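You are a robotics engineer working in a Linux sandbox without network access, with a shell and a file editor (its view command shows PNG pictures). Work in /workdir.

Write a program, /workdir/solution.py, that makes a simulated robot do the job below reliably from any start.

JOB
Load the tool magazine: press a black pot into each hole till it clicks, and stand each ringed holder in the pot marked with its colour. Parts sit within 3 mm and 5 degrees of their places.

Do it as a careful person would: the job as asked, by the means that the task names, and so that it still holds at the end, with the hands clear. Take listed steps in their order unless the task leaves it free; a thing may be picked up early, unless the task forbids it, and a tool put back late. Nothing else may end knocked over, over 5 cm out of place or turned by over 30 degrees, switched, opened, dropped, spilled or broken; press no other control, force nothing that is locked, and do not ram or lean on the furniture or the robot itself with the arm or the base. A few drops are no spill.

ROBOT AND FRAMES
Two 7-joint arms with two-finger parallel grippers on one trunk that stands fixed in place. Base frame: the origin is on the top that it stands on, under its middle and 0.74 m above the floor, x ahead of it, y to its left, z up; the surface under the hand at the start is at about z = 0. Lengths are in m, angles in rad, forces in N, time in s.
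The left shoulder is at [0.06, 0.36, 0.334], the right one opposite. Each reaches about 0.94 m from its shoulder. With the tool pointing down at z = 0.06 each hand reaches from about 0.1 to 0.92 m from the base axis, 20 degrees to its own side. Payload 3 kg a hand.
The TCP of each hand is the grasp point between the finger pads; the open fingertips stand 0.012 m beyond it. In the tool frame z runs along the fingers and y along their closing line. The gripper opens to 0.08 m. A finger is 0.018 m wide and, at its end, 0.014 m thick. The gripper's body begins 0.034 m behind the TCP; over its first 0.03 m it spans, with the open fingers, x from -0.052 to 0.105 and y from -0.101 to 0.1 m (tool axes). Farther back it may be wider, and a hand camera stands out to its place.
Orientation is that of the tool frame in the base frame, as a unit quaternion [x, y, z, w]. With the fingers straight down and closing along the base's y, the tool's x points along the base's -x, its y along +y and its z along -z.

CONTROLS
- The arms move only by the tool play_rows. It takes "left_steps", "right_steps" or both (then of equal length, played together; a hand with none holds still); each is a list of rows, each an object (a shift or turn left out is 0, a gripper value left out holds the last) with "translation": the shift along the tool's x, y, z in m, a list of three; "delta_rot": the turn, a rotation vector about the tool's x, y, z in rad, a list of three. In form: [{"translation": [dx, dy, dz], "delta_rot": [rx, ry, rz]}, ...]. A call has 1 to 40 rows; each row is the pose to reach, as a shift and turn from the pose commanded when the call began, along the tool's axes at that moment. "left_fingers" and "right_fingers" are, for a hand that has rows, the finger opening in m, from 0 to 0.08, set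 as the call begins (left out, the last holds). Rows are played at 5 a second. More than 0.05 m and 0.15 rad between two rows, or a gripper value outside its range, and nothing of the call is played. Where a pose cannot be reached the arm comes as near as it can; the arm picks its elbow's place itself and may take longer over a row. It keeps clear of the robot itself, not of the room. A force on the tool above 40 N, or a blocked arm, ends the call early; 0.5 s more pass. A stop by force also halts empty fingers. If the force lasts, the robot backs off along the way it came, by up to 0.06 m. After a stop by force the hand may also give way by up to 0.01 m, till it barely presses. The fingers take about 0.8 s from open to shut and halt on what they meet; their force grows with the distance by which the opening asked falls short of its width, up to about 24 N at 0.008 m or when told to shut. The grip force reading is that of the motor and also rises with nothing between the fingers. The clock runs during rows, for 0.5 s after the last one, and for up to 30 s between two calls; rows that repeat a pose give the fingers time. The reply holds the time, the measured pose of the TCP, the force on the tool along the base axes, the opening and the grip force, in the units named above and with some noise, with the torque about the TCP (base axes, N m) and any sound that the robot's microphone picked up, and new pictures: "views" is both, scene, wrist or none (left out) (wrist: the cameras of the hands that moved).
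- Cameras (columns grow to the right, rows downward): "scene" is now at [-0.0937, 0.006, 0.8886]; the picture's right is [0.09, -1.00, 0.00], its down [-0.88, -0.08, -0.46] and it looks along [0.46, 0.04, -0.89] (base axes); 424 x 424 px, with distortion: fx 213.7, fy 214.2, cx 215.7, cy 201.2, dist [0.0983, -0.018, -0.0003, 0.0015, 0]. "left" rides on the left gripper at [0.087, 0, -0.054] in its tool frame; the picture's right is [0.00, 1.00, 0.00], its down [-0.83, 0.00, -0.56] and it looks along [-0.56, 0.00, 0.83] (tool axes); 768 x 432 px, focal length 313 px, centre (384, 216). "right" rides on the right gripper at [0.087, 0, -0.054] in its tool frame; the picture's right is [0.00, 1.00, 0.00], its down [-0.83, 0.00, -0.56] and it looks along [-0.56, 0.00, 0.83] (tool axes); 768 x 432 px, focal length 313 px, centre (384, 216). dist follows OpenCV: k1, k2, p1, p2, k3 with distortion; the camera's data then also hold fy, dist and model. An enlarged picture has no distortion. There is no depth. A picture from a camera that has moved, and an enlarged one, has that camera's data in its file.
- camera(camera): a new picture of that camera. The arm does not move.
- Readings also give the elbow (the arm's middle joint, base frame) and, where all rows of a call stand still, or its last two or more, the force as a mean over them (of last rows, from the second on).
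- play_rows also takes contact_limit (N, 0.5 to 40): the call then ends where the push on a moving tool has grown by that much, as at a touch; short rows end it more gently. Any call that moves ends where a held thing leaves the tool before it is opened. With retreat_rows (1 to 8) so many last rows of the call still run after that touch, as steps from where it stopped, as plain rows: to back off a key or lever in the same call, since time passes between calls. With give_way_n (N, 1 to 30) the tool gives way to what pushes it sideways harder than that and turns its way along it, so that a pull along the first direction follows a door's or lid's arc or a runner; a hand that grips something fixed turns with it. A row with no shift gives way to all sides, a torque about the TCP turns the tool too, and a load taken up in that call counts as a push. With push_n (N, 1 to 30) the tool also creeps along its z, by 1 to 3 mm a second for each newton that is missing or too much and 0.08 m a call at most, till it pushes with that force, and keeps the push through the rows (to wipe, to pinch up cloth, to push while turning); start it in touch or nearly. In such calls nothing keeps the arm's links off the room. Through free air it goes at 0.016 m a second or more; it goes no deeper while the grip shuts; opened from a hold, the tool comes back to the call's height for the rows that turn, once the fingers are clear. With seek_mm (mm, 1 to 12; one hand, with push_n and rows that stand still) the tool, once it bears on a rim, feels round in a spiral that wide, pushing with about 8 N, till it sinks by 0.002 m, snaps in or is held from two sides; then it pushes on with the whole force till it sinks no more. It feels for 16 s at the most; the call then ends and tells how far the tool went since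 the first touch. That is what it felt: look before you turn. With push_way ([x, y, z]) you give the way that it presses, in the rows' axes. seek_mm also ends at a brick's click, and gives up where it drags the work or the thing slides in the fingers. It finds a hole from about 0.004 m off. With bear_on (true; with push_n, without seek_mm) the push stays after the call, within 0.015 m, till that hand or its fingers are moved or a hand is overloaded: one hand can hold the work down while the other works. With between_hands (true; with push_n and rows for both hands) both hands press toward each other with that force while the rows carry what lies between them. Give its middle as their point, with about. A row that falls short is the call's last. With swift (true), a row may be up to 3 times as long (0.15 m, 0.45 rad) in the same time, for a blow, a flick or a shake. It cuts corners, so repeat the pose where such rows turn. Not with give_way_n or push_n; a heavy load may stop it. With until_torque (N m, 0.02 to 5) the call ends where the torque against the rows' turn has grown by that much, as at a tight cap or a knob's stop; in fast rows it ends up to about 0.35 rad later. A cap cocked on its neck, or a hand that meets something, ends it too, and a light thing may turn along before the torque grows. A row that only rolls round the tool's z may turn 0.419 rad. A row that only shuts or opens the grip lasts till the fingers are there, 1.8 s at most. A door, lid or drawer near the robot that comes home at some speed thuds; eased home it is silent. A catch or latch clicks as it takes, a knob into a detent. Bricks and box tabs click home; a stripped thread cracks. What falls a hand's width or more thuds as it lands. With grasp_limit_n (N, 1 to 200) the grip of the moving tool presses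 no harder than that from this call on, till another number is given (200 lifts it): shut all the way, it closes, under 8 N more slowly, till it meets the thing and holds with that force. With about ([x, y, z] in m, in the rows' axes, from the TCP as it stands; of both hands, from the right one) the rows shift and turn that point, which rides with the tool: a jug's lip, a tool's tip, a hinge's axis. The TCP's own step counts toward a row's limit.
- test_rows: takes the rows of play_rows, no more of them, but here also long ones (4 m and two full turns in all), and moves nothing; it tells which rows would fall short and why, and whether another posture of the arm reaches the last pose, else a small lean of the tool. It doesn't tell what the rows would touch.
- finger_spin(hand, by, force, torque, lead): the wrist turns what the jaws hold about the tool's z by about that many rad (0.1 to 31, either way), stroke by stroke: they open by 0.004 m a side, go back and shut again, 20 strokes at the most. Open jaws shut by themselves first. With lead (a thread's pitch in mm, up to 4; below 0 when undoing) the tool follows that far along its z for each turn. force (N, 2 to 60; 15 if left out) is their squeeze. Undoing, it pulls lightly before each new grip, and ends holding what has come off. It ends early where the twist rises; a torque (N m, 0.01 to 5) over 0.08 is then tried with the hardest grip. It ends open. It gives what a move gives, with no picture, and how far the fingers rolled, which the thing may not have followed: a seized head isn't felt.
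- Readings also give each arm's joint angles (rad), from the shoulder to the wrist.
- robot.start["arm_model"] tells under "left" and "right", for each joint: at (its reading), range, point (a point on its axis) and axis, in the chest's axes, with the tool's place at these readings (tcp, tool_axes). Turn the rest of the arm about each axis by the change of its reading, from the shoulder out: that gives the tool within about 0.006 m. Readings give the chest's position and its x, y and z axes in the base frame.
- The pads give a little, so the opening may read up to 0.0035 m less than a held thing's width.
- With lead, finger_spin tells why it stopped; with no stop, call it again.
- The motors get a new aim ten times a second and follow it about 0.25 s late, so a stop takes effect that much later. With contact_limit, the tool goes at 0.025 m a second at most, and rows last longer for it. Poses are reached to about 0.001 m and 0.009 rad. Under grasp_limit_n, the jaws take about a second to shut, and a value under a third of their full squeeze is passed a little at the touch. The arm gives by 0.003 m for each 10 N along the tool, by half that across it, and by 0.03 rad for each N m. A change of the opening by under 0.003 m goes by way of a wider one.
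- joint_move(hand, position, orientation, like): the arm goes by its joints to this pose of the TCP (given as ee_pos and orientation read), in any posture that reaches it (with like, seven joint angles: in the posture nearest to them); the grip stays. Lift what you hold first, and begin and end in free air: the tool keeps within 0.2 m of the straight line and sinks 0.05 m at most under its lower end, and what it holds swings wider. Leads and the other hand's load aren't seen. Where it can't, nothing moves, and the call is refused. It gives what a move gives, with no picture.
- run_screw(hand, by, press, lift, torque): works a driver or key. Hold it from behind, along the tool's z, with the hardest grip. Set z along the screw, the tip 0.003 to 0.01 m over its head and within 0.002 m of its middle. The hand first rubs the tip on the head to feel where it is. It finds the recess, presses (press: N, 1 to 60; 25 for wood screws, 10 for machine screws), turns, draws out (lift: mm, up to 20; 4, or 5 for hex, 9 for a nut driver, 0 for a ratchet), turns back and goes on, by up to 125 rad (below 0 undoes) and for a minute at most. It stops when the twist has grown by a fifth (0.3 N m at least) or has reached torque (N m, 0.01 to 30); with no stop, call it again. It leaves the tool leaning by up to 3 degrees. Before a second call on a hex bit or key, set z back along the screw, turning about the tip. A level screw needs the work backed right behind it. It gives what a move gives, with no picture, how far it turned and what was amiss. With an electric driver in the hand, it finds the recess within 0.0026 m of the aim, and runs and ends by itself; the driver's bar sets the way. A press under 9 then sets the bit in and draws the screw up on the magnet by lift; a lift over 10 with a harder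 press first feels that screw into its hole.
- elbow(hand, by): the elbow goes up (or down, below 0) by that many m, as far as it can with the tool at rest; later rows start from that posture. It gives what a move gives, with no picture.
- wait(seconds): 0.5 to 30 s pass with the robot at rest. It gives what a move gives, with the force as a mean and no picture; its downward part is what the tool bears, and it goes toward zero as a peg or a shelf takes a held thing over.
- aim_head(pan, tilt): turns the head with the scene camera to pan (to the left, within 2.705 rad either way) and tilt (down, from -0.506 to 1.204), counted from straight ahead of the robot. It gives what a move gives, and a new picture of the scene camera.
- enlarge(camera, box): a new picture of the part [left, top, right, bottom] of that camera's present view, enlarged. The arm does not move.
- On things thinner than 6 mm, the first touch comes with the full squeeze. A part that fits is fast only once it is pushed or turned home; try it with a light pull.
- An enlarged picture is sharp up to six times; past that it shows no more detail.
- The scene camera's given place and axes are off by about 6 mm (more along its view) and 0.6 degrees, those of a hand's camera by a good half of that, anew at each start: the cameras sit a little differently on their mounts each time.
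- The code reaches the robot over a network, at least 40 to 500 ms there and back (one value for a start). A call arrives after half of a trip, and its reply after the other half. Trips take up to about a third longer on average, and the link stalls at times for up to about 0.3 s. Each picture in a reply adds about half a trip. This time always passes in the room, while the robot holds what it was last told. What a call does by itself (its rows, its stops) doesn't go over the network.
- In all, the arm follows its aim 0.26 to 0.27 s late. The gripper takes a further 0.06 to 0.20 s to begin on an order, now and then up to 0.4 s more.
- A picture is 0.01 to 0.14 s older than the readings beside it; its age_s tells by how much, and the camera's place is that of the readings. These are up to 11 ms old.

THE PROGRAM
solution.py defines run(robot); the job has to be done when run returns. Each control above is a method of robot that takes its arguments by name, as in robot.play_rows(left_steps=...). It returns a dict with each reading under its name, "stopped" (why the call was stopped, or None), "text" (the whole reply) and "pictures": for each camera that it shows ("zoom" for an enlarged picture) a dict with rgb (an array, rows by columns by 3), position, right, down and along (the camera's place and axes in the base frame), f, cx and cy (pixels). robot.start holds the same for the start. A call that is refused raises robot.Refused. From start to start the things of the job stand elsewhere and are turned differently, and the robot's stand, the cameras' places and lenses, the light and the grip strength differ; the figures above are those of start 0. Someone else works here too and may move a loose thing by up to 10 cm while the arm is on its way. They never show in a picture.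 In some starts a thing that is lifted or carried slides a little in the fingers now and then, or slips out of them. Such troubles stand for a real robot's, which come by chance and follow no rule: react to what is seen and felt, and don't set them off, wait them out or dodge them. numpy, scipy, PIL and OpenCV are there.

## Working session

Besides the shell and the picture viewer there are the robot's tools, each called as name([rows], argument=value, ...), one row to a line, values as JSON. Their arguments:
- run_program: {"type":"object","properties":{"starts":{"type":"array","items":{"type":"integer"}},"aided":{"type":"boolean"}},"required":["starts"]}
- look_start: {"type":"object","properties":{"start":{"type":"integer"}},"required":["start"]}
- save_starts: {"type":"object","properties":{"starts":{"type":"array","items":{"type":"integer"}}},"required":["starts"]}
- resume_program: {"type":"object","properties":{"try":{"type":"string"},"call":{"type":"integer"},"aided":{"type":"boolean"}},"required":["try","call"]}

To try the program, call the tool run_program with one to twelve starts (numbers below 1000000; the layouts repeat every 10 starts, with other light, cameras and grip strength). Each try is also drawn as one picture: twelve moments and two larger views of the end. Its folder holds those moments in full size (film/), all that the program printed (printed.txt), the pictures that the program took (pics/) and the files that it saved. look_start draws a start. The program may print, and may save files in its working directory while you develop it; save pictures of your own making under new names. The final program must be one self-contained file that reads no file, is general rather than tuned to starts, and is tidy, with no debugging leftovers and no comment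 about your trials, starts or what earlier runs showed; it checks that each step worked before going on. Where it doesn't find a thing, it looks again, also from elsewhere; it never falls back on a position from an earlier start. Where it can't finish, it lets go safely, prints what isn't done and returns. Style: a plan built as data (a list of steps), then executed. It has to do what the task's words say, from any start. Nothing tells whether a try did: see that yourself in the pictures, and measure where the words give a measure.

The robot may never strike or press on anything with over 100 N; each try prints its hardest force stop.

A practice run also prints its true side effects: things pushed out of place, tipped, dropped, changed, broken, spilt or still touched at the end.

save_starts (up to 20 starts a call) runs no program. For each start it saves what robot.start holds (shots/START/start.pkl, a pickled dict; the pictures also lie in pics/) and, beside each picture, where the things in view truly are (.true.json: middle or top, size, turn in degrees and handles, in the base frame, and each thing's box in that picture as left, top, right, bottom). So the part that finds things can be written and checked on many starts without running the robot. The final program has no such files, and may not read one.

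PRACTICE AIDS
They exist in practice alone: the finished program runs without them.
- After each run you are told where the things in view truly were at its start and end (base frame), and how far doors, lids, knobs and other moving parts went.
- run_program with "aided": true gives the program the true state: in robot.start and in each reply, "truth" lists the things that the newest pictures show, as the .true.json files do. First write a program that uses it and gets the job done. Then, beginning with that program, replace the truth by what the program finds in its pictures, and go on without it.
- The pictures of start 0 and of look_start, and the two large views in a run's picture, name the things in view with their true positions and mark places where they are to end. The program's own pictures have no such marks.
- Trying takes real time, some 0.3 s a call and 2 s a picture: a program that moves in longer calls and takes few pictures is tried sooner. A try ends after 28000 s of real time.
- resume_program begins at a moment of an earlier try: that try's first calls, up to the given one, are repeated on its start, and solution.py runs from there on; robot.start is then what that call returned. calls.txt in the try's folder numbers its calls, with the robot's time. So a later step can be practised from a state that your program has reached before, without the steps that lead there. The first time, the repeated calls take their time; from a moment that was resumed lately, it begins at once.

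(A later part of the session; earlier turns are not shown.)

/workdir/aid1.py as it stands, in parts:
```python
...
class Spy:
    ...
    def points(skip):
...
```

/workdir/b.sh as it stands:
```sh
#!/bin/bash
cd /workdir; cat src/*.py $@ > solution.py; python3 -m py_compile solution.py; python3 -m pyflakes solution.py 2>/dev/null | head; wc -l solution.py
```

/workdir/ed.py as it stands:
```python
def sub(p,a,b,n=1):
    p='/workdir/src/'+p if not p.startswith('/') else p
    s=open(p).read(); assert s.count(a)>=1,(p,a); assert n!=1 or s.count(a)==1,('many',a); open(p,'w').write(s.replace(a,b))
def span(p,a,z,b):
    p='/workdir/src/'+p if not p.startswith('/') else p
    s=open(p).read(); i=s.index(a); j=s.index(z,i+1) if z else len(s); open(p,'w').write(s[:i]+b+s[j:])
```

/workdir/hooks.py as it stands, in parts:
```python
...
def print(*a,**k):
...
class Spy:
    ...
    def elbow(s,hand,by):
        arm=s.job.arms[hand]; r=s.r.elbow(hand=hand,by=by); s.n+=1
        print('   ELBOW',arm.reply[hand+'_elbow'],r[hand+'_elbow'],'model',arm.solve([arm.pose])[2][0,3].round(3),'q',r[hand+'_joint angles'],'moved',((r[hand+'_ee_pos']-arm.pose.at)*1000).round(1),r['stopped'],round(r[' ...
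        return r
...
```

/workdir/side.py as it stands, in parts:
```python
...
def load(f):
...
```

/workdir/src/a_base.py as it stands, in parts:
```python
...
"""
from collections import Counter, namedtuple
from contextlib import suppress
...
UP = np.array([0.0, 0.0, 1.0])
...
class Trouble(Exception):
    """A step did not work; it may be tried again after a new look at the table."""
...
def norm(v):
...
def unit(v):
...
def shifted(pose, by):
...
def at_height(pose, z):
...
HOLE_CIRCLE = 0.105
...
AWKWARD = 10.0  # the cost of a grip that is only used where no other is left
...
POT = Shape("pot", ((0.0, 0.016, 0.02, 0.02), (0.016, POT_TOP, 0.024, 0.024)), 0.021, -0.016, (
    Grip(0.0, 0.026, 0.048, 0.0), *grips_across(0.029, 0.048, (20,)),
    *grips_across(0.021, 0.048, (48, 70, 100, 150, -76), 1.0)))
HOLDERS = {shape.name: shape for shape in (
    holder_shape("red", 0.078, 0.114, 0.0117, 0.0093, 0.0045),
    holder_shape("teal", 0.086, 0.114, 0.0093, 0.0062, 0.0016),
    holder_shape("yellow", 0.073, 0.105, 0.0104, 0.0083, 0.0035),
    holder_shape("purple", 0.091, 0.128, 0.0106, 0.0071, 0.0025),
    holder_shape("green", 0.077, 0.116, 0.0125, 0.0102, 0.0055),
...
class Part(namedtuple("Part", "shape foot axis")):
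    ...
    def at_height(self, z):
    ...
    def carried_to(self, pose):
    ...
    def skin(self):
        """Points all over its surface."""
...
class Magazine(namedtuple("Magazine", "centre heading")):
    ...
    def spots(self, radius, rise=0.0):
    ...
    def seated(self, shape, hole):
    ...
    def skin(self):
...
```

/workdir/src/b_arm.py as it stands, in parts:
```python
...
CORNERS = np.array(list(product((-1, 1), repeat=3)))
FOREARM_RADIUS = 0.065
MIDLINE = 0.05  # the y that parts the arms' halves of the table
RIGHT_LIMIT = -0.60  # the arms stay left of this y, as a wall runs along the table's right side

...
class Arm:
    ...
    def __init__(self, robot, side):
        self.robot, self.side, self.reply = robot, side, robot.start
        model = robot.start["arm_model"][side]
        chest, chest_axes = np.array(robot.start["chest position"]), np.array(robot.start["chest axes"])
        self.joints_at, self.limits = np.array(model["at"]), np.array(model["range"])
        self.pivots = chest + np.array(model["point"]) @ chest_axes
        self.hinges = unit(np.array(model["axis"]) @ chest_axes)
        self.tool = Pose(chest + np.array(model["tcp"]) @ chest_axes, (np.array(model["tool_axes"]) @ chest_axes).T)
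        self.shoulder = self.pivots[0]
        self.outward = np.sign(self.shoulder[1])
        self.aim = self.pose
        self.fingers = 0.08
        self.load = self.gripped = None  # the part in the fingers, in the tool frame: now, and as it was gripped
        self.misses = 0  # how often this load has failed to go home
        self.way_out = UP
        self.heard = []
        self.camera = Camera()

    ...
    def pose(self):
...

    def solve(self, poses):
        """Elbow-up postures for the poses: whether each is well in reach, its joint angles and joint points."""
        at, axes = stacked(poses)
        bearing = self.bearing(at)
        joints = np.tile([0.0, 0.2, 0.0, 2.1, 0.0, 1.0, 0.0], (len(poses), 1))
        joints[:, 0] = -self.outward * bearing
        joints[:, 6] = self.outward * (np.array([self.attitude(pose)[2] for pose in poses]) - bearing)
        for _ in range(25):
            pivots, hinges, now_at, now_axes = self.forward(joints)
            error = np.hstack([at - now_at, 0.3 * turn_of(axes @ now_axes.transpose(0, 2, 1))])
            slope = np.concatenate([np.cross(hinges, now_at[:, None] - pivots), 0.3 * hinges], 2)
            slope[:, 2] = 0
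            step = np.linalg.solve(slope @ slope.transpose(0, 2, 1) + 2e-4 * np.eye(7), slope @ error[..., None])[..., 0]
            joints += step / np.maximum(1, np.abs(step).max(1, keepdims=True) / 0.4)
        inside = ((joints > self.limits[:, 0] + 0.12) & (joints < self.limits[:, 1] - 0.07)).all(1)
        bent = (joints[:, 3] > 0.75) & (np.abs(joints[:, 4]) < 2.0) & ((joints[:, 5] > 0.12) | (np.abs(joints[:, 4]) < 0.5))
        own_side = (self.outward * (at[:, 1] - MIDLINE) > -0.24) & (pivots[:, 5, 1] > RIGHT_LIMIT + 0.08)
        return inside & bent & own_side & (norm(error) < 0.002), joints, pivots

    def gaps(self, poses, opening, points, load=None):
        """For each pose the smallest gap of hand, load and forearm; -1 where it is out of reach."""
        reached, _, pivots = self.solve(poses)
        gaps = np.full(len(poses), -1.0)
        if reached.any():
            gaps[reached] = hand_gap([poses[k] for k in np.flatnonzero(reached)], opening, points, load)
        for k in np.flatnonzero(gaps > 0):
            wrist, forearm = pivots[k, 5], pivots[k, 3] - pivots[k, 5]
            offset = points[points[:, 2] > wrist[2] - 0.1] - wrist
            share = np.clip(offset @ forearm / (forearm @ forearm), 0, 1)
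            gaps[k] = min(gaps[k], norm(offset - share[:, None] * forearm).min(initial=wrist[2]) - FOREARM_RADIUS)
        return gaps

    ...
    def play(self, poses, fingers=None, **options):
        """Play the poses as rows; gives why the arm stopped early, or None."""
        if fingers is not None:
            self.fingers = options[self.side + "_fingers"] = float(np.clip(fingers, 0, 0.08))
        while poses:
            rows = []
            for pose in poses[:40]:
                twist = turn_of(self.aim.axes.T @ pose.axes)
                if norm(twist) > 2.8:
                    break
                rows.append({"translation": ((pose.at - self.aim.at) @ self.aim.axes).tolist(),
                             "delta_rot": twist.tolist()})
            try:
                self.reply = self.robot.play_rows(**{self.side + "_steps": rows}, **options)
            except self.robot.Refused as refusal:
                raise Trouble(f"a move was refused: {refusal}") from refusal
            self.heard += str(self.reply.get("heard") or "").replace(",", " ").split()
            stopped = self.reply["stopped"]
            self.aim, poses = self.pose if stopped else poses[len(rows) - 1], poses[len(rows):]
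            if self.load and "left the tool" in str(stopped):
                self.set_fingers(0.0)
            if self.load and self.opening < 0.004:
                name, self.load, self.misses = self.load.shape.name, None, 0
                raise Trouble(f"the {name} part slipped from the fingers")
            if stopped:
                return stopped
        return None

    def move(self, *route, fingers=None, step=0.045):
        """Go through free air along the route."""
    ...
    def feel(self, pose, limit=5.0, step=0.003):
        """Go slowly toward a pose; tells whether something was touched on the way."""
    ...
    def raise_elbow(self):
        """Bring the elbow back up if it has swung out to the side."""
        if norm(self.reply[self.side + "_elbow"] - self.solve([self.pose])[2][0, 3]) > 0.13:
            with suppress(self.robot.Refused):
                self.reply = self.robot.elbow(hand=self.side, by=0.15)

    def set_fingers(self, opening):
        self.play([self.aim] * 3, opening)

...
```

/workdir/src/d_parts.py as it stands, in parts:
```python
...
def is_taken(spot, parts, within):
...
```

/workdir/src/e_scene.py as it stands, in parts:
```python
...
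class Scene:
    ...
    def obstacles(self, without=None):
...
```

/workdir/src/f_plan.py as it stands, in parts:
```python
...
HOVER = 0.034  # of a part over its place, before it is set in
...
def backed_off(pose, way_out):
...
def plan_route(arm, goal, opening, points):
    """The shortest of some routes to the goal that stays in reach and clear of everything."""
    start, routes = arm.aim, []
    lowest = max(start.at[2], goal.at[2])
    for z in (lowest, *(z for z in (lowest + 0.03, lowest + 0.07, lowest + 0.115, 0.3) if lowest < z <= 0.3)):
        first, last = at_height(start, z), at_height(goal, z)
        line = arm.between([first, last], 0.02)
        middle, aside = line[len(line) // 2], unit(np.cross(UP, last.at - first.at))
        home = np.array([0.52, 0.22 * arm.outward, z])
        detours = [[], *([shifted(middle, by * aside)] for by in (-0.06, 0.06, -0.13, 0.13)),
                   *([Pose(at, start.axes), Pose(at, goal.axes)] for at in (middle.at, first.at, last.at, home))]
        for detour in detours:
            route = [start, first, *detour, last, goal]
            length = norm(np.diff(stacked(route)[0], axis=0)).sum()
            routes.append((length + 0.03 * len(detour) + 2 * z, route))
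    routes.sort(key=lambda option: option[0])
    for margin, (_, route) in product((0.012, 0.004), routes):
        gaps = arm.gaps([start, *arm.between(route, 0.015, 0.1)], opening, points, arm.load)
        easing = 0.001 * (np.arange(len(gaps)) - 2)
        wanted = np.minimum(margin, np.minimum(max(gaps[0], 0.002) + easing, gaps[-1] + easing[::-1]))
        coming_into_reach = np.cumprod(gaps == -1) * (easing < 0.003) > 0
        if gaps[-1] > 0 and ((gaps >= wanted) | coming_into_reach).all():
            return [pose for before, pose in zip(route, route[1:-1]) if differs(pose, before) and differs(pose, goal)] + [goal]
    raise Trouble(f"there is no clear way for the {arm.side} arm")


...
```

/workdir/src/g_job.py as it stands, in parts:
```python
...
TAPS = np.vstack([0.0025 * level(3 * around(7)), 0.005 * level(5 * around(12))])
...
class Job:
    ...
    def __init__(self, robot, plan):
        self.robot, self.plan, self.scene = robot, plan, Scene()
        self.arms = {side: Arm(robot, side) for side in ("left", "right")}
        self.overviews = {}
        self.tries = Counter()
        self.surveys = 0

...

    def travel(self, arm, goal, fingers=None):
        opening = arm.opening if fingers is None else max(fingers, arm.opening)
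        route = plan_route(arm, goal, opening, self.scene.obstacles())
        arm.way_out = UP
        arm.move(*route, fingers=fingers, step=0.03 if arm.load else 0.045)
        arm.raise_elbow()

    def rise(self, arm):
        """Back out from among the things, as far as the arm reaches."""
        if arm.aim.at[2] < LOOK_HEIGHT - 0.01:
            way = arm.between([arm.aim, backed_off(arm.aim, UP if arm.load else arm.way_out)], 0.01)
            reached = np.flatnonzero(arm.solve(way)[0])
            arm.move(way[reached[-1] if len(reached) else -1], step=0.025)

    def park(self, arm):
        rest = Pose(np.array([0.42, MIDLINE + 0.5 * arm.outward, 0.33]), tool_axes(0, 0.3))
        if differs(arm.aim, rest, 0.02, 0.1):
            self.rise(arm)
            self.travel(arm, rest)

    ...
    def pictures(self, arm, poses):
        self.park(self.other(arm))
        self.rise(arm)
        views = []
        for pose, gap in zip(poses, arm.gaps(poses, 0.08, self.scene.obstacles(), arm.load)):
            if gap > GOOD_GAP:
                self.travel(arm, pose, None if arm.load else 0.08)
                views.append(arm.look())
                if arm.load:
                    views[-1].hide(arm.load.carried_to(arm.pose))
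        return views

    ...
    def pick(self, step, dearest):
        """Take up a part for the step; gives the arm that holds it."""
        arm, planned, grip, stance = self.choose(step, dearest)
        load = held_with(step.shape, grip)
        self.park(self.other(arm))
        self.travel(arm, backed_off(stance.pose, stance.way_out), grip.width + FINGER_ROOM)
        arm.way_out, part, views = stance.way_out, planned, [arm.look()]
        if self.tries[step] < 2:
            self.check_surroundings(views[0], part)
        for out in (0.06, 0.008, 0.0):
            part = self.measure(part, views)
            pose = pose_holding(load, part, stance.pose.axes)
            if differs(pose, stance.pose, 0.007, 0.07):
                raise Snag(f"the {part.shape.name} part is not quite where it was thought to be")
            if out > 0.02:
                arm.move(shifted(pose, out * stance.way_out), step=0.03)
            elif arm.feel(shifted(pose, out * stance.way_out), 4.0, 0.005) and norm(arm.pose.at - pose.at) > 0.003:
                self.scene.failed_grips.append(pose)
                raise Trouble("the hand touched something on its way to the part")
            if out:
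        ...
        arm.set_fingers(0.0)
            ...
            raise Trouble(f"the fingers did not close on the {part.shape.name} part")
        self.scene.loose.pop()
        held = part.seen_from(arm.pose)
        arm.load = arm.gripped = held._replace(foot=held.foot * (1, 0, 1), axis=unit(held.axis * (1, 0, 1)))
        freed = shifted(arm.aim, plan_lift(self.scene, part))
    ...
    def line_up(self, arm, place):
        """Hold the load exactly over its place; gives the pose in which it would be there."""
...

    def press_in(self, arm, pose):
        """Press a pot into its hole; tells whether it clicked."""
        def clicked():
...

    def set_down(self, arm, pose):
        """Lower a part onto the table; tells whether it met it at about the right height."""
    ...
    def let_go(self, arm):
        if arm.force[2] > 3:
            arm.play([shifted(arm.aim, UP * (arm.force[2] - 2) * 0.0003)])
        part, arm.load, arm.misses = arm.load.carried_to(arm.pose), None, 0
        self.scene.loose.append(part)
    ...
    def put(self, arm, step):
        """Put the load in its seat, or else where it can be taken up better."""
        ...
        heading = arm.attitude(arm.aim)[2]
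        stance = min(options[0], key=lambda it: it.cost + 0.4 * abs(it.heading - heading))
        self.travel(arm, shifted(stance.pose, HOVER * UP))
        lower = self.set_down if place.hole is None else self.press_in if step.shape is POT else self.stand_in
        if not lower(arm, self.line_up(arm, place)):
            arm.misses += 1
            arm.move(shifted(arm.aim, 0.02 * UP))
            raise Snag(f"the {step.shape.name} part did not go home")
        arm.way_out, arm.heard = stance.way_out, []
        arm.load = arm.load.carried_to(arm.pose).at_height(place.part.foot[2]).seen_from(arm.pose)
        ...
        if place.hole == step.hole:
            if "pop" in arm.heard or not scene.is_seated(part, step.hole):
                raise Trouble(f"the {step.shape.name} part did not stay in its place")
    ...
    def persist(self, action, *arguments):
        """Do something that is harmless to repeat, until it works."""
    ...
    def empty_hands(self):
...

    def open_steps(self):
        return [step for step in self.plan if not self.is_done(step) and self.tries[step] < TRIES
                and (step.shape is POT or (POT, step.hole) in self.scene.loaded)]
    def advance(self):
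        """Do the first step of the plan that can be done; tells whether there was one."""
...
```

```bash
cd /workdir; python3 - <<'E'
from ed import *
sub('b_arm.py','''    def solve(self, poses):
        """Elbow-up postures for the poses: whether each is well in reach, its joint angles and joint points."""''','''    def solve(self, poses, spare=0.1):
        """Elbow-up postures: whether each pose is in reach with some angle to spare, and the joint points."""''')
span('b_arm.py','        inside = ((joints >','    def gaps(','''        inside = ((joints > self.limits[:, 0] + spare) & (joints < self.limits[:, 1] - 0.7 * spare)).all(1)
        twist = np.abs(joints[:, 4]) + spare
        bent = (joints[:, 3] > 0.65 + spare) & (twist < 2.1) & ((joints[:, 5] > 0.02 + spare) | (twist < 0.6))
        own_side = (self.outward * (at[:, 1] - MIDLINE) > -0.24) & (pivots[:, 5, 1] > RIGHT_LIMIT + 0.08)
        return inside & bent & own_side & (norm(error) < 0.002), pivots

''')
sub('b_arm.py','def gaps(self, poses, opening, points, load=None):','def gaps(self, poses, opening, points, load=None, spare=0.1):')
sub('b_arm.py','reached, _, pivots = self.solve(poses)','reached, pivots = self.solve(poses, spare)')
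sub('b_arm.py','self.solve([self.pose])[2][0, 3]','self.solve([self.pose])[1][0, 3]')
sub('/workdir/hooks.py','arm.solve([arm.pose])[2]','arm.solve([arm.pose])[1]')
sub('f_plan.py','opening, points, arm.load)\n        easing','opening, points, arm.load, spare=0.0)\n        easing')
sub('g_job.py','arm.solve(way)[0]','arm.solve(way, spare=0.0)[0]')
sub('f_plan.py','''    raise Trouble(f"there is no clear way for the {arm.side} arm")
''','''    return None
''')
sub('f_plan.py','in reach and clear of everything."""','in reach and clear of everything, or None."""')
span('g_job.py','    def travel(','    def rise(','''    def travel(self, arm, goals, fingers=None):
        """Go to the first of the goals to which there is a clear way; gives its index."""
        opening = arm.opening if fingers is None else max(fingers, arm.opening)
        for index, goal in enumerate(goals):
            if route := plan_route(arm, goal, opening, self.scene.obstacles()):
                arm.way_out = UP
                arm.move(*route, fingers=fingers, step=0.03 if arm.load else 0.045)
                arm.raise_elbow()
                return index
        arm.misses += bool(arm.load)
        raise Trouble(f"there is no clear way for the {arm.side} arm")

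''')
sub('g_job.py','self.travel(arm, rest)','self.travel(arm, [rest])')
sub('g_job.py','self.travel(arm, pose, None','self.travel(arm, [pose], None')
sub('g_job.py','''        self.travel(arm, backed_off(stance.pose, stance.way_out), grip''','''        self.scene.failed_grips.append(stance.pose)
        self.travel(arm, [backed_off(stance.pose, stance.way_out)], grip''')
sub('g_job.py','''                self.scene.failed_grips.append(pose)
''','')
sub('g_job.py','''            self.scene.failed_grips.append(pose)
''','')
sub('g_job.py','''        self.scene.loose.pop()
        held''','''        self.scene.loose.pop()
        self.scene.failed_grips.pop()
        held''')
sub('g_job.py','''        stance = min(options[0], key=lambda it: it.cost + 0.4 * abs(it.heading - heading))
        self.travel(arm, shifted(stance.pose, HOVER * UP))
''','''        choices = sorted(options[0], key=lambda it: it.cost + 0.4 * abs(it.heading - heading))[:5]
        stance = choices[self.travel(arm, [shifted(it.pose, HOVER * UP) for it in choices])]
''')
# latches
sub('b_arm.py','''        self.heard = []
''','''        self.heard = []  # the sounds of the pots' catches, each with where the hand was
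''')
sub('b_arm.py','''            self.heard += str(self.reply.get("heard") or "").replace(",", " ").split()
''','''            self.heard += [(sound, self.pose.at) for sound in re.findall("snap|pop", str(self.reply.get("heard")))]
''')
sub('a_base.py','from collections import','import re\nfrom collections import')
sub('b_arm.py','''    def set_fingers(self, opening):''','''    def relax(self):
        """Give way to the force on the tool."""
        if norm(self.force) > 3:
            self.play([shifted(self.aim, (self.force - 1.5 * unit(self.force)) * GIVE)])

    def set_fingers(self, opening):''')
sub('b_arm.py','FOREARM_RADIUS = 0.065\n','FOREARM_RADIUS = 0.065\nGIVE = np.array([0.00015, 0.00015, 0.0003])  # of the hand, for a newton\n')
span('g_job.py','    def press_in(','    def set_down(','''    def is_latched(self, hole):
        """Whether the last thing heard from the hole's catch was its click."""
        for arm in self.arms.values():
            for sound, at in arm.heard:
                self.catches[norm(self.scene.magazine.spots(HOLE_CIRCLE) - at).argmin()] = sound
            arm.heard = []
        return self.catches.get(hole) == "snap"

    def press_in(self, arm, pose, hole):
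        """Press a pot into its hole; tells whether it clicked."""
        self.catches.pop(hole, None)
        arm.feel(shifted(pose, -0.008 * UP), 5.0)
        if not self.is_latched(hole) and arm.pose.at[2] > pose.at[2] + 0.006:
            arm.play([arm.aim] * 2, push_n=10, seek_mm=4, push_way=(-UP @ arm.aim.axes).tolist())
            arm.aim = arm.pose
        return arm.pose.at[2] < pose.at[2] + 0.009 and self.latch(arm, hole)

    def stand_in(self, arm, pose, hole):
        """Lower a holder into a pot, tapping about if it lands on the rim; tells whether it went in."""
        for aside in (np.zeros(3), *TAPS):
            if aside.any():
                clear = shifted(arm.aim, 0.004 * UP)
                arm.move(clear, at_height(shifted(pose, aside), clear.at[2]))
            arm.feel(shifted(pose, aside - 0.008 * UP), 3.5)
            short = arm.pose.at[2] - pose.at[2]
            if 0.003 < short < 0.014:
                arm.feel(shifted(arm.aim, -short * UP), 7.0, 0.002)
            if short < 0.014:
                return self.latch(arm, hole)
        return False

    def latch(self, arm, hole):
        """Press the load down if the hole's catch is open; tells whether it is shut then."""
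        for force in (9.0, 13.0):
            arm.relax()
            if not self.is_latched(hole):
                arm.feel(shifted(arm.aim, -0.008 * UP), force, 0.001)
        return self.is_latched(hole)

''')
sub('g_job.py','def set_down(self, arm, pose):','def set_down(self, arm, pose):')
sub('g_job.py','''        if arm.force[2] > 3:
            arm.play([shifted(arm.aim, UP * (arm.force[2] - 2) * 0.0003)])
''','''        arm.relax()
''')
span('g_job.py','        lower = self.set_down','            arm.misses += 1','''        pose, set_in = self.line_up(arm, place), self.press_in if step.shape is POT else self.stand_in
        if not (self.set_down(arm, pose) if place.hole is None else set_in(arm, pose, place.hole)):
''')
sub('g_job.py','arm.way_out, arm.heard = stance.way_out, []','arm.way_out = stance.way_out')
sub('g_job.py','if "pop" in arm.heard or not scene.is_seated','if not scene.is_seated')
sub('g_job.py','''        self.tries = Counter()
''','''        self.catches = {}  # for each hole, the last sound of its catch
        self.tries = Counter()
''')
sub('g_job.py','''    def open_steps(self):
''','''    def check_catches(self):
        """What stands in a hole whose catch has popped open counts as loose again."""
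        for entry in [entry for entry in self.scene.loaded if not self.is_latched(entry[1])]:
            self.scene.loaded.remove(entry)
            self.scene.loose.append(self.scene.magazine.seated(*entry))

    def open_steps(self):
''')
E
sed -n '/    def is_done/,$p' src/g_job.py | head -120
```

```text
    def is_done(self, step):
        return (step.shape, step.hole) in self.scene.loaded

    def attempt(self, step, dearest):
        """Work at a step until it is done, is blocked or has been tried too often."""
        while not self.is_done(step) and self.tries[step] < TRIES:
            try:
                arm = next((arm for arm in self.arms.values() if arm.load), None) or self.pick(step, dearest)
                self.put(arm, step)
            except Blocked as reason:
                print(f"Putting off: {step.words} ({reason}).")
                return
            except Trouble as trouble:
                print(f"Trying again: {step.words} ({trouble}).")
                self.persist(self.recover, not isinstance(trouble, Snag))
            self.tries[step] += 1
        self.empty_hands()

    def persist(self, action, *arguments):
        """Do something that is harmless to repeat, until it works."""
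        for _ in range(3):
            try:
                return action(*arguments)
            except Trouble as trouble:
                print(f"Once more ({trouble}).")
        return action(*arguments)

    def recover(self, look_again):
        """Get clear and, if need be, see where things are now."""
        arm = min(self.arms.values(), key=lambda it: (not it.load, it.aim.at[2]))
        if look_again:
            arm.set_fingers(arm.fingers)
            self.survey(arm)
        elif not arm.load:
            self.rise(arm)

    def empty_hands(self):
        for arm in self.arms.values():
            if arm.load:
                arm.feel(shifted(arm.aim, -UP * arm.load.carried_to(arm.pose).skin()[:, 2].min()), 3.5)
                self.let_go(arm)

    def inspect(self):
        """Look at the loaded magazine from all sides; what is not in its place counts as loose again."""
        scene = self.scene
        views = self.magazine_pictures(self.arms["left"])
        scene.refit_magazine(views)
        for shape, hole in [it for it in scene.loaded if it[0] is not POT]:
            seat = scene.magazine.seated(shape, hole)
            sighting = fit_part(views, seat, 0.005, 0.08, scene.neighbours(seat))
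            if sighting.sureness < 0.42 or not scene.is_seated(sighting.part, hole):
                scene.loaded.remove((shape, hole))
                scene.loose.append(sighting.part)

    def check_catches(self):
        """What stands in a hole whose catch has popped open counts as loose again."""
        for entry in [entry for entry in self.scene.loaded if not self.is_latched(entry[1])]:
            self.scene.loaded.remove(entry)
            self.scene.loose.append(self.scene.magazine.seated(*entry))

    def open_steps(self):
        return [step for step in self.plan if not self.is_done(step) and self.tries[step] < TRIES
                and (step.shape is POT or (POT, step.hole) in self.scene.loaded)]

    def advance(self):
        """Do the first step of the plan that can be done; tells whether there was one."""
        for dearest in (AWKWARD, np.inf):
            for step in self.open_steps():
                self.attempt(step, dearest)
                if self.is_done(step):
                    return True
            if self.open_steps() and dearest == AWKWARD:
                self.persist(self.survey, self.arms[self.open_steps()[0].side])
        return False

    def execute(self):
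        for arm in self.arms.values():
            self.persist(self.calibrate, arm)
        overviews = sum(self.overviews.values(), [])
        self.scene.map_table(overviews)
        if self.scene.update(overviews, []):
            self.persist(self.survey, self.arms["right"])
        for _ in range(3):
            while self.advance():
                pass
            before = len(self.scene.loaded)
            self.persist(self.inspect)
            if len(self.scene.loaded) == before:
                break

    def finish(self):
        self.empty_hands()
        for arm in self.arms.values():
            self.persist(self.park, arm)


def build_plan():
    pots = [Step(f"press a pot into the {colour} hole till it clicks", POT, hole, "right")
            for hole, colour in enumerate(COLOURS)]
    holders = [Step(f"stand the {colour}-ringed holder in its pot", HOLDERS[colour], hole, "left")
               for hole, colour in enumerate(COLOURS)]
    return pots + holders


def run(robot):
    plan = build_plan()
    job = Job(robot, plan)
    for stage in (job.execute, job.finish):
        try:
            stage()
        except Trouble as trouble:
            print(f"Stopping: {trouble}.")
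    undone = [step.words for step in plan if not job.is_done(step)]
    print("Not done: " + "; ".join(undone) + "." if undone else "The magazine is loaded.")
```

```bash
cd /workdir; python3 - <<'E'
from ed import *
span('g_job.py','    def check_catches(','    def open_steps','''    def check_catches(self):
        """If a catch has popped open, the uppermost part in its hole has to be pressed in anew."""
        scene = self.scene
        for hole, shape in enumerate(HOLDERS.values()):
            if (POT, hole) in scene.loaded and not self.is_latched(hole):
                top = shape if (shape, hole) in scene.loaded else POT
                if not is_taken(scene.magazine.seated(shape, hole).middle, scene.loose, 0.0):
                    scene.loaded.remove((top, hole))
                    scene.loose.append(scene.magazine.seated(top, hole))

''')
span('g_job.py','    def attempt(','    def persist(','''    def carrier(self):
        return next((arm for arm in self.arms.values() if arm.load), None)

    def attempt(self, step, dearest):
        """Work at a step until it is done, is blocked or has been tried too often."""
        while step in self.open_steps():
            try:
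                self.put(self.carrier() or self.pick(step, dearest), step)
            except Blocked as reason:
                print(f"Putting off: {step.words} ({reason}).")
                return
            except Trouble as trouble:
                print(f"Trying again: {step.words} ({trouble}).")
                self.persist(self.recover, not isinstance(trouble, Snag))
            self.tries[step] += 1
            if not self.carrier():
                self.check_catches()
        self.empty_hands()

''')
sub('g_job.py','''        arm = min(self.arms.values(), key=lambda it: (not it.load, it.aim.at[2]))
''','''        arm = self.carrier() or min(self.arms.values(), key=lambda it: it.aim.at[2])
''')
span('g_job.py','    def empty_hands(','    def inspect','''    def empty_hands(self):
        if arm := self.carrier():
            arm.feel(shifted(arm.aim, -UP * arm.load.carried_to(arm.pose).skin()[:, 2].min()), 3.5)
            self.let_go(arm)

''')
span('g_job.py','    def advance(','    def execute','''    def advance(self):
        """Work at the first step of the plan that can be begun; tells whether there was one."""
        for dearest in (AWKWARD, np.inf):
            steps = self.open_steps()
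            for step in steps:
                self.attempt(step, dearest)
                if self.open_steps() != steps:
                    return True
            if steps and dearest == AWKWARD:
                self.persist(self.survey, self.arms[steps[0].side])
        return False

''')
sub('b_arm.py','''            self.heard += [(sound, self.pose.at) for sound in re.findall("snap|pop", str(self.reply.get("heard")))]
''','''            lowest = min(self.aim.at, self.pose.at, key=lambda at: at[2])
            self.heard += [(sound, lowest) for sound in re.findall("snap|pop", str(self.reply.get("heard")))]
''')
E
./b.sh hooks.py
```

```text
1722 solution.py
```

run_program(starts=[20,24,25,27,28,29], aided=true)

```text
start 20: the program ran to its end; ended at 1105 s after 678 calls; force stops 0; side effects: none; picture: runs/012_start20/film.png
truly, at the start (base frame, m): tool magazine middle [0.431, 0.031, 0.025], turned 92.0 degrees; red-ringed holder middle [0.344, 0.319, 0.057], turned 37.0 degrees; teal-ringed holder middle [0.358, 0.49, 0.057], turned -139.0 degrees; yellow-ringed holder middle [0.658, 0.415, 0.053], turned 133.0 degrees; purple-ringed holder middle [0.629, 0.496, 0.064], turned 95.0 degrees; green-ringed holder middle [0.634, 0.25, 0.058], turned 92.0 degrees; orange-ringed holder middle [0.354, 0.218, 0.056], turned 102.0 degrees; blue-ringed holder middle [0.563, 0.32, 0.064], turned 90.0 degrees; pink-ringed holder middle [0.624, 0.329, 0.053], turned -95.0 degrees; white-ringed holder middle [0.203, 0.351, 0.05], turned 16.0 degrees; magazine pot middle [0.628, -0.317, 0.013], turned 88.0 degrees; magazine pot middle [0.563, -0.24, 0.018], turned 90.0 degrees; magazine pot middle [0.425, -0.421, 0.013], turned -29.0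 degrees; magazine pot middle [0.328, -0.164, 0.013], turned 170.0 degrees; magazine pot middle [0.495, -0.24, 0.018], turned 90.0 degrees; magazine pot middle [0.495, -0.172, 0.018], turned 90.0 degrees
truly, at the end (base frame, m): tool magazine middle [0.431, 0.031, 0.025], turned 92.0 degrees; red-ringed holder middle [0.536, 0.035, 0.091], turned 17.0 degrees; teal-ringed holder middle [0.358, 0.49, 0.057], turned -139.0 degrees; yellow-ringed holder middle [0.658, 0.415, 0.053], turned 133.0 degrees; purple-ringed holder middle [0.375, 0.12, 0.098], turned 95.0 degrees; green-ringed holder middle [0.331, 0.064, 0.092], turned 41.0 degrees; orange-ringed holder middle [0.333, -0.008, 0.09], turned 100.0 degrees; blue-ringed holder middle [0.381, -0.061, 0.092], turned 91.0 degrees; pink-ringed holder middle [0.453, -0.071, 0.085], turned -85.0 degrees; white-ringed holder middle [0.513, -0.033, 0.084], turned -16.0 degrees; magazine pot middle [0.514, -0.034, 0.041], turned 88.0 degrees; magazine pot middle [0.381, -0.062, 0.041], turned 90.0 degrees; magazine pot middle [0.425, -0.421, 0.013], turned -29.0 degrees; magazine pot middle [0.331, 0.064, 0.041], turned 170.0 degrees; magazine pot middle [0.495, -0.385, 0.013], turned 90.0 degrees; magazine pot middle [0.536, 0.035, 0.041], turned 91.0 degrees
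cks (there is no clear way for the right arm).
Trying again: press a pot into the teal hole till it clicks (there is no clear way for the right arm).
Trying again: press a pot into the teal hole till it clicks (there is no clear way for the right arm).
Trying again: press a pot into the teal hole till it clicks (there is no clear way for the right arm).
Trying again: press a pot into the teal hole till it clicks (there is no clear way for the right arm).
Trying again: press a pot into the teal hole till it clicks (there is no clear way for the right arm).
Trying again: press a pot into the teal hole till it clicks (there is no clear way for the right arm).
Trying again: press a pot into the teal hole till it clicks (there is no clear way for the right arm).
Trying again: press a pot into the teal hole till it clicks (there is no clear way for the right arm).
Trying again: press a pot into the yellow hole till it clicks (the pot part is no longer where it was).
Trying again: press a pot into the yellow hole till it clicks (there is no clear way for the right arm).
Trying again: press a pot into the yellow hole till it clicks (there is no clear way for the right arm).
Trying again: press a pot into the yellow hole till it clicks (there is no clear way for the right arm).
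Trying again: press a pot into the yellow hole till it clicks (there is no clear way for the right arm).
Trying again: press a pot into the yellow hole till it clicks (there is no clear way for the right arm).
Trying again: press a pot into the yellow hole till it clicks (there is no clear way for the right arm).
Trying again: press a pot into the yellow hole till it clicks (there is no clear way for the right arm).
Trying again: press a pot into the yellow hole till it clicks (there is no clear way for the right arm).
Trying again: press a pot into the yellow hole till it clicks (there is no clear way for the right arm).
Trying again: press a pot into the purple hole till it clicks (the pot part is no longer where it was).
Trying again: stand the white-ringed holder in its pot (the left arm fell short by 35 mm).
Trying again: stand the white-ringed holder in its pot (the white part did not go home).
Trying again: stand the white-ringed holder in its pot (there is no room to put the part down).
Trying again: stand the white-ringed holder in its pot (the part could not be lined up).
ellow hole till it clicks; stand the teal-ringed holder in its pot; stand the yellow-ringed holder in its pot.

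start 24: the program ran to its end; ended at 936 s after 509 calls; force stops 0; side effects: none; picture: runs/012_start24/film.png
truly, at the start (base frame, m): tool magazine middle [0.491, 0.09, 0.025], turned 85.0 degrees; red-ringed holder middle [0.545, 0.438, 0.063], turned 90.0 degrees; teal-ringed holder middle [0.71, 0.075, 0.057], turned 137.0 degrees; yellow-ringed holder middle [0.383, 0.424, 0.053], turned 39.0 degrees; purple-ringed holder middle [0.546, 0.537, 0.064], turned -166.0 degrees; green-ringed holder middle [0.355, 0.531, 0.058], turned 62.0 degrees; orange-ringed holder middle [0.477, 0.438, 0.062], turned 90.0 degrees; blue-ringed holder middle [0.681, 0.335, 0.058], turned 80.0 degrees; pink-ringed holder middle [0.352, 0.294, 0.051], turned -127.0 degrees; white-ringed holder middle [0.674, 0.502, 0.05], turned -157.0 degrees; magazine pot middle [0.563, -0.393, 0.013], turned 15.0 degrees; magazine pot middle [0.613, -0.19, 0.018], turned 90.0 degrees; magazine pot middle [0.687, -0.189, 0.013], turned -115.0 degrees; magazine pot middle [0.545, -0.258, 0.018], turned 90.0 degrees; magazine pot middle [0.649, -0.339, 0.013], turned 21.0 degrees; magazine pot middle [0.545, -0.122, 0.018], turned 90.0 degrees
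truly, at the end (base frame, m): tool magazine middle [0.491, 0.09, 0.025], turned 85.0 degrees; red-ringed holder middle [0.595, 0.08, 0.091], turned 90.0 degrees; teal-ringed holder middle [0.577, 0.149, 0.091], turned 137.0 degrees; yellow-ringed holder middle [0.518, 0.191, 0.087], turned 39.0 degrees; purple-ringed holder middle [0.447, 0.184, 0.098], turned -167.0 degrees; green-ringed holder middle [0.396, 0.134, 0.092], turned 72.0 degrees; orange-ringed holder middle [0.39, 0.063, 0.09], turned 90.0 degrees; blue-ringed holder middle [0.431, 0.003, 0.092], turned 80.0 degrees; pink-ringed holder middle [0.5, -0.015, 0.085], turned 163.0 degrees; white-ringed holder middle [0.565, 0.015, 0.084], turned -157.0 degrees; magazine pot middle [0.5, -0.015, 0.041], turned 15.0 degrees; magazine pot middle [0.519, 0.191, 0.041], turned 90.0 degrees; magazine pot middle [0.39, 0.063, 0.041], turned -117.0 degrees; magazine pot middle [0.431, 0.004, 0.041], turned 89.0 degrees; magazine pot middle [0.565, 0.015, 0.041], turned 31.0 degrees; magazine pot middle [0.596, 0.08, 0.041], turned 90.0 degrees
Trying again: stand the green-ringed holder in its pot (the green part did not go home).
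The magazine is loaded.

start 25: the program ran to its end; ended at 883 s after 540 calls; force stops 0; side effects: none; picture: runs/012_start25/film.png
truly, at the start (base frame, m): tool magazine middle [0.487, 0.089, 0.025], turned 92.0 degrees; red-ringed holder middle [0.615, 0.554, 0.057], turned -90.0 degrees; teal-ringed holder middle [0.613, 0.302, 0.063], turned 90.0 degrees; yellow-ringed holder middle [0.679, 0.51, 0.053], turned 30.0 degrees; purple-ringed holder middle [0.382, 0.507, 0.064], turned 39.0 degrees; green-ringed holder middle [0.692, 0.26, 0.058], turned -125.0 degrees; orange-ringed holder middle [0.278, 0.336, 0.056], turned 61.0 degrees; blue-ringed holder middle [0.554, 0.566, 0.058], turned 101.0 degrees; pink-ringed holder middle [0.37, 0.284, 0.051], turned -62.0 degrees; white-ringed holder middle [0.688, 0.387, 0.05], turned -128.0 degrees; magazine pot middle [0.613, -0.258, 0.018], turned 90.0 degrees; magazine pot middle [0.68, -0.127, 0.013], turned -146.0 degrees; magazine pot middle [0.694, -0.207, 0.013], turned 113.0 degrees; magazine pot middle [0.703, -0.284, 0.013], turned 165.0 degrees; magazine pot middle [0.35, -0.249, 0.013], turned -82.0 degrees; magazine pot middle [0.362, -0.149, 0.013], turned -142.0 degrees
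truly, at the end (base frame, m): tool magazine middle [0.487, 0.089, 0.025], turned 92.0 degrees; red-ringed holder middle [0.592, 0.092, 0.091], turned -90.0 degrees; teal-ringed holder middle [0.565, 0.159, 0.091], turned 90.0 degrees; yellow-ringed holder middle [0.501, 0.192, 0.087], turned 30.0 degrees; purple-ringed holder middle [0.431, 0.178, 0.098], turned 38.0 degrees; green-ringed holder middle [0.387, 0.121, 0.092], turned -134.0 degrees; orange-ringed holder middle [0.278, 0.336, 0.056], turned 61.0 degrees; blue-ringed holder middle [0.437, -0.004, 0.092], turned 101.0 degrees; pink-ringed holder middle [0.509, -0.014, 0.085], turned -172.0 degrees; magazine pot middle [0.387, 0.121, 0.041], turned 91.0 degrees; magazine pot middle [0.565, 0.159, 0.041], turned -146.0 degrees; magazine pot middle [0.694, -0.207, 0.013], turned 113.0 degrees; magazine pot middle [0.437, -0.004, 0.041], turned 165.0 degrees; magazine pot middle [0.431, 0.178, 0.041], turned -75.0 degrees; magazine pot middle [0.502, 0.193, 0.041], turned -142.0 degrees; magazine pot middle [0.389, 0.049, 0.041], turned 15.0 degrees
Putting off: press a pot into the white hole till it clicks (there is no room for the hand).
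Putting off: press a pot into the white hole till it clicks (there is no room for the hand).
Putting off: press a pot into the white hole till it clicks (there is no room for the hand).
Putting off: press a pot into the white hole till it clicks (there is no room for the hand).
Putting off: press a pot into the white hole till it clicks (there is no room for the hand).
Putting off: press a pot into the white hole till it clicks (there is no room for the hand).
Trying again: stand the orange-ringed holder in its pot (the orange part is no longer where it was).
Trying again: stand the orange-ringed holder in its pot (the orange part is no longer where it was).
Trying again: stand the orange-ringed holder in its pot (the orange part is no longer where it was).
Putting off: stand the orange-ringed holder in its pot (its part was not found).
Putting off: press a pot into the white hole till it clicks (there is no room for the hand).
Putting off: stand the orange-ringed holder in its pot (its part was not found).
Trying again: stand the pink-ringed holder in its pot (the pink part is no longer where it was).
Putting off: press a pot into the white hole till it clicks (there is no room for the hand).
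Putting off: stand the orange-ringed holder in its pot (its part was not found).
Once more (there is no clear way for the left arm).
Once more (there is no clear way for the left arm).
Once more (there is no clear way for the left arm).
Stopping: there is no clear way for the left arm.
Once more (there is no clear way for the left arm).
Once more (there is no clear way for the left arm).
Once more (there is no clear way for the left arm).
Stopping: there is no clear way for the left arm.
hite hole till it clicks; stand the orange-ringed holder in its pot; stand the white-ringed holder in its pot.

start 27: the program ran to its end; ended at 797 s after 556 calls; force stops 0; side effects: none; picture: runs/012_start27/film.png
truly, at the start (base frame, m): tool magazine middle [0.502, 0.094, 0.025], turned 88.0 degrees; red-ringed holder middle [0.545, 0.37, 0.063], turned -61.0 degrees; teal-ringed holder middle [0.314, 0.406, 0.057], turned 142.0 degrees; yellow-ringed holder middle [0.594, 0.59, 0.053], turned -88.0 degrees; purple-ringed holder middle [0.688, 0.284, 0.064], turned -179.0 degrees; green-ringed holder middle [0.678, 0.349, 0.058], turned 170.0 degrees; orange-ringed holder middle [0.477, 0.438, 0.062], turned 90.0 degrees; blue-ringed holder middle [0.327, 0.512, 0.058], turned -79.0 degrees; pink-ringed holder middle [0.389, 0.317, 0.051], turned -53.0 degrees; white-ringed holder middle [0.655, 0.508, 0.05], turned -103.0 degrees; magazine pot middle [0.47, -0.373, 0.013], turned 98.0 degrees; magazine pot middle [0.575, -0.363, 0.013], turned -55.0 degrees; magazine pot middle [0.477, -0.19, 0.018], turned 87.0 degrees; magazine pot middle [0.545, -0.258, 0.018], turned 90.0 degrees; magazine pot middle [0.687, -0.191, 0.013], turned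 -65.0 degrees; magazine pot middle [0.705, -0.079, 0.013], turned 160.0 degrees
truly, at the end (base frame, m): tool magazine middle [0.502, 0.094, 0.025], turned 88.0 degrees; red-ringed holder middle [0.606, 0.09, 0.091], turned -61.0 degrees; teal-ringed holder middle [0.585, 0.158, 0.091], turned 132.0 degrees; yellow-ringed holder middle [0.524, 0.196, 0.087], turned -87.0 degrees; purple-ringed holder middle [0.452, 0.187, 0.098], turned -176.0 degrees; green-ringed holder middle [0.405, 0.134, 0.092], turned 170.0 degrees; orange-ringed holder middle [0.402, 0.062, 0.09], turned 90.0 degrees; blue-ringed holder middle [0.446, 0.005, 0.092], turned -79.0 degrees; pink-ringed holder middle [0.516, -0.01, 0.085], turned -53.0 degrees; white-ringed holder middle [0.58, 0.024, 0.084], turned -103.0 degrees; magazine pot middle [0.402, 0.062, 0.041], turned 122.0 degrees; magazine pot middle [0.446, 0.005, 0.041], turned -55.0 degrees; magazine pot middle [0.453, 0.187, 0.041], turned 87.0 degrees; magazine pot middle [0.579, 0.023, 0.041], turned 98.0 degrees; magazine pot middle [0.585, 0.158, 0.041], turned -75.0 degrees; magazine pot middle [0.607, 0.09, 0.041], turned 161.0 degrees
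Trying again: press a pot into the yellow hole till it clicks (the pot part is no longer where it was).
Trying again: press a pot into the white hole till it clicks (the pot part slipped from the fingers).
Putting off: stand the teal-ringed holder in its pot (there is no room for the hand).
Putting off: stand the teal-ringed holder in its pot (there is no room for the hand).
Putting off: stand the teal-ringed holder in its pot (there is no room for the hand).
Putting off: stand the teal-ringed holder in its pot (there is no room for the hand).
Putting off: stand the teal-ringed holder in its pot (there is no room for the hand).
The magazine is loaded.

start 28: the program ran to its end; ended at 934 s after 602 calls; force stops 0; side effects: none; picture: runs/012_start28/film.png
truly, at the start (base frame, m): tool magazine middle [0.505, 0.09, 0.025], turned 90.0 degrees; red-ringed holder middle [0.545, 0.438, 0.063], turned 90.0 degrees; teal-ringed holder middle [0.465, 0.521, 0.057], turned 24.0 degrees; yellow-ringed holder middle [0.626, 0.558, 0.053], turned 9.0 degrees; purple-ringed holder middle [0.37, 0.372, 0.064], turned 63.0 degrees; green-ringed holder middle [0.69, 0.074, 0.058], turned -55.0 degrees; orange-ringed holder middle [0.556, 0.515, 0.056], turned -158.0 degrees; blue-ringed holder middle [0.347, 0.299, 0.058], turned 41.0 degrees; pink-ringed holder middle [0.477, 0.302, 0.057], turned 90.0 degrees; white-ringed holder middle [0.685, 0.283, 0.05], turned -99.0 degrees; magazine pot middle [0.583, -0.34, 0.013], turned -4.0 degrees; magazine pot middle [0.388, -0.103, 0.013], turned -170.0 degrees; magazine pot middle [0.663, -0.33, 0.013], turned -32.0 degrees; magazine pot middle [0.675, -0.13, 0.013], turned -52.0 degrees; magazine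 pot middle [0.545, -0.19, 0.018], turned 90.0 degrees; magazine pot middle [0.363, -0.237, 0.013], turned 69.0 degrees
truly, at the end (base frame, m): tool magazine middle [0.505, 0.09, 0.025], turned 90.0 degrees; red-ringed holder middle [0.61, 0.09, 0.091], turned 93.0 degrees; teal-ringed holder middle [0.585, 0.157, 0.091], turned 23.0 degrees; yellow-ringed holder middle [0.523, 0.193, 0.087], turned 10.0 degrees; purple-ringed holder middle [0.453, 0.181, 0.098], turned 65.0 degrees; green-ringed holder middle [0.406, 0.126, 0.092], turned -55.0 degrees; orange-ringed holder middle [0.406, 0.054, 0.09], turned 152.0 degrees; blue-ringed holder middle [0.453, -0.001, 0.092], turned 53.0 degrees; pink-ringed holder middle [0.523, -0.013, 0.085], turned 90.0 degrees; white-ringed holder middle [0.585, 0.023, 0.084], turned -97.0 degrees; magazine pot middle [0.406, 0.054, 0.041], turned -8.0 degrees; magazine pot middle [0.585, 0.158, 0.041], turned -170.0 degrees; magazine pot middle [0.523, -0.013, 0.041], turned -24.0 degrees; magazine pot middle [0.61, 0.09, 0.041], turned -53.0 degrees; magazine pot middle [0.523, 0.193, 0.041], turned 92.0 degrees; magazine pot middle [0.406, 0.126, 0.041], turned 78.0 degrees
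Trying again: press a pot into the teal hole till it clicks (there is no clear way for the right arm).
Trying again: press a pot into the pink hole till it clicks (the pot part slipped from the fingers).
Trying again: press a pot into the white hole till it clicks (the pot part slipped from the fingers).
Trying again: stand the purple-ringed holder in its pot (the purple part did not go home).
Trying again: stand the blue-ringed holder in its pot (the blue part is no longer where it was).
 (left hand): the arm was blocked (forearm on something outside); the commanded pose is now the measured one).
The magazine is loaded.

start 29: the program ran to its end; ended at 772 s after 533 calls; force stops 0; side effects: none; picture: runs/012_start29/film.png
truly, at the start (base frame, m): tool magazine middle [0.505, 0.09, 0.025], turned 90.0 degrees; red-ringed holder middle [0.39, 0.312, 0.057], turned 67.0 degrees; teal-ringed holder middle [0.556, 0.539, 0.057], turned 4.0 degrees; yellow-ringed holder middle [0.641, 0.534, 0.053], turned 86.0 degrees; purple-ringed holder middle [0.696, 0.335, 0.064], turned -91.0 degrees; green-ringed holder middle [0.389, 0.53, 0.058], turned -173.0 degrees; orange-ringed holder middle [0.477, 0.438, 0.062], turned 90.0 degrees; blue-ringed holder middle [0.613, 0.37, 0.064], turned 90.0 degrees; pink-ringed holder middle [0.477, 0.302, 0.057], turned 90.0 degrees; white-ringed holder middle [0.331, 0.405, 0.05], turned 171.0 degrees; magazine pot middle [0.715, 0.029, 0.013], turned 156.0 degrees; magazine pot middle [0.613, -0.19, 0.018], turned 90.0 degrees; magazine pot middle [0.621, -0.36, 0.013], turned -169.0 degrees; magazine pot middle [0.691, -0.23, 0.013], turned 14.0 degrees; magazine pot middle [0.545, -0.19,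 0.018], turned 90.0 degrees; magazine pot middle [0.686, -0.158, 0.013], turned 4.0 degrees
truly, at the end (base frame, m): tool magazine middle [0.505, 0.09, 0.025], turned 90.0 degrees; red-ringed holder middle [0.61, 0.09, 0.091], turned 68.0 degrees; teal-ringed holder middle [0.585, 0.158, 0.091], turned 4.0 degrees; yellow-ringed holder middle [0.523, 0.194, 0.087], turned 86.0 degrees; purple-ringed holder middle [0.452, 0.182, 0.098], turned -92.0 degrees; green-ringed holder middle [0.407, 0.126, 0.092], turned 47.0 degrees; orange-ringed holder middle [0.406, 0.055, 0.09], turned 89.0 degrees; blue-ringed holder middle [0.453, 0.0, 0.092], turned 86.0 degrees; pink-ringed holder middle [0.523, -0.013, 0.085], turned 91.0 degrees; white-ringed holder middle [0.586, 0.023, 0.084], turned 170.0 degrees; magazine pot middle [0.523, 0.194, 0.041], turned 171.0 degrees; magazine pot middle [0.406, 0.054, 0.041], turned 90.0 degrees; magazine pot middle [0.585, 0.023, 0.041], turned -169.0 degrees; magazine pot middle [0.452, -0.001, 0.041], turned 14.0 degrees; magazine pot middle [0.406, 0.126, 0.041], turned 90.0 degrees; magazine pot middle [0.585, 0.158, 0.041], turned 44.0 degrees
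Trying again: press a pot into the red hole till it clicks (the pot part has shifted in the fingers).
Trying again: press a pot into the red hole till it clicks (the pot part has shifted in the fingers).
Trying again: press a pot into the red hole till it clicks (the pot part has shifted in the fingers).
Trying again: press a pot into the red hole till it clicks (there is no clear way for the right arm).
Trying again: press a pot into the red hole till it clicks (the pot part has shifted in the fingers).
Trying again: press a pot into the red hole till it clicks (the pot part has shifted in the fingers).
The magazine is loaded.
```

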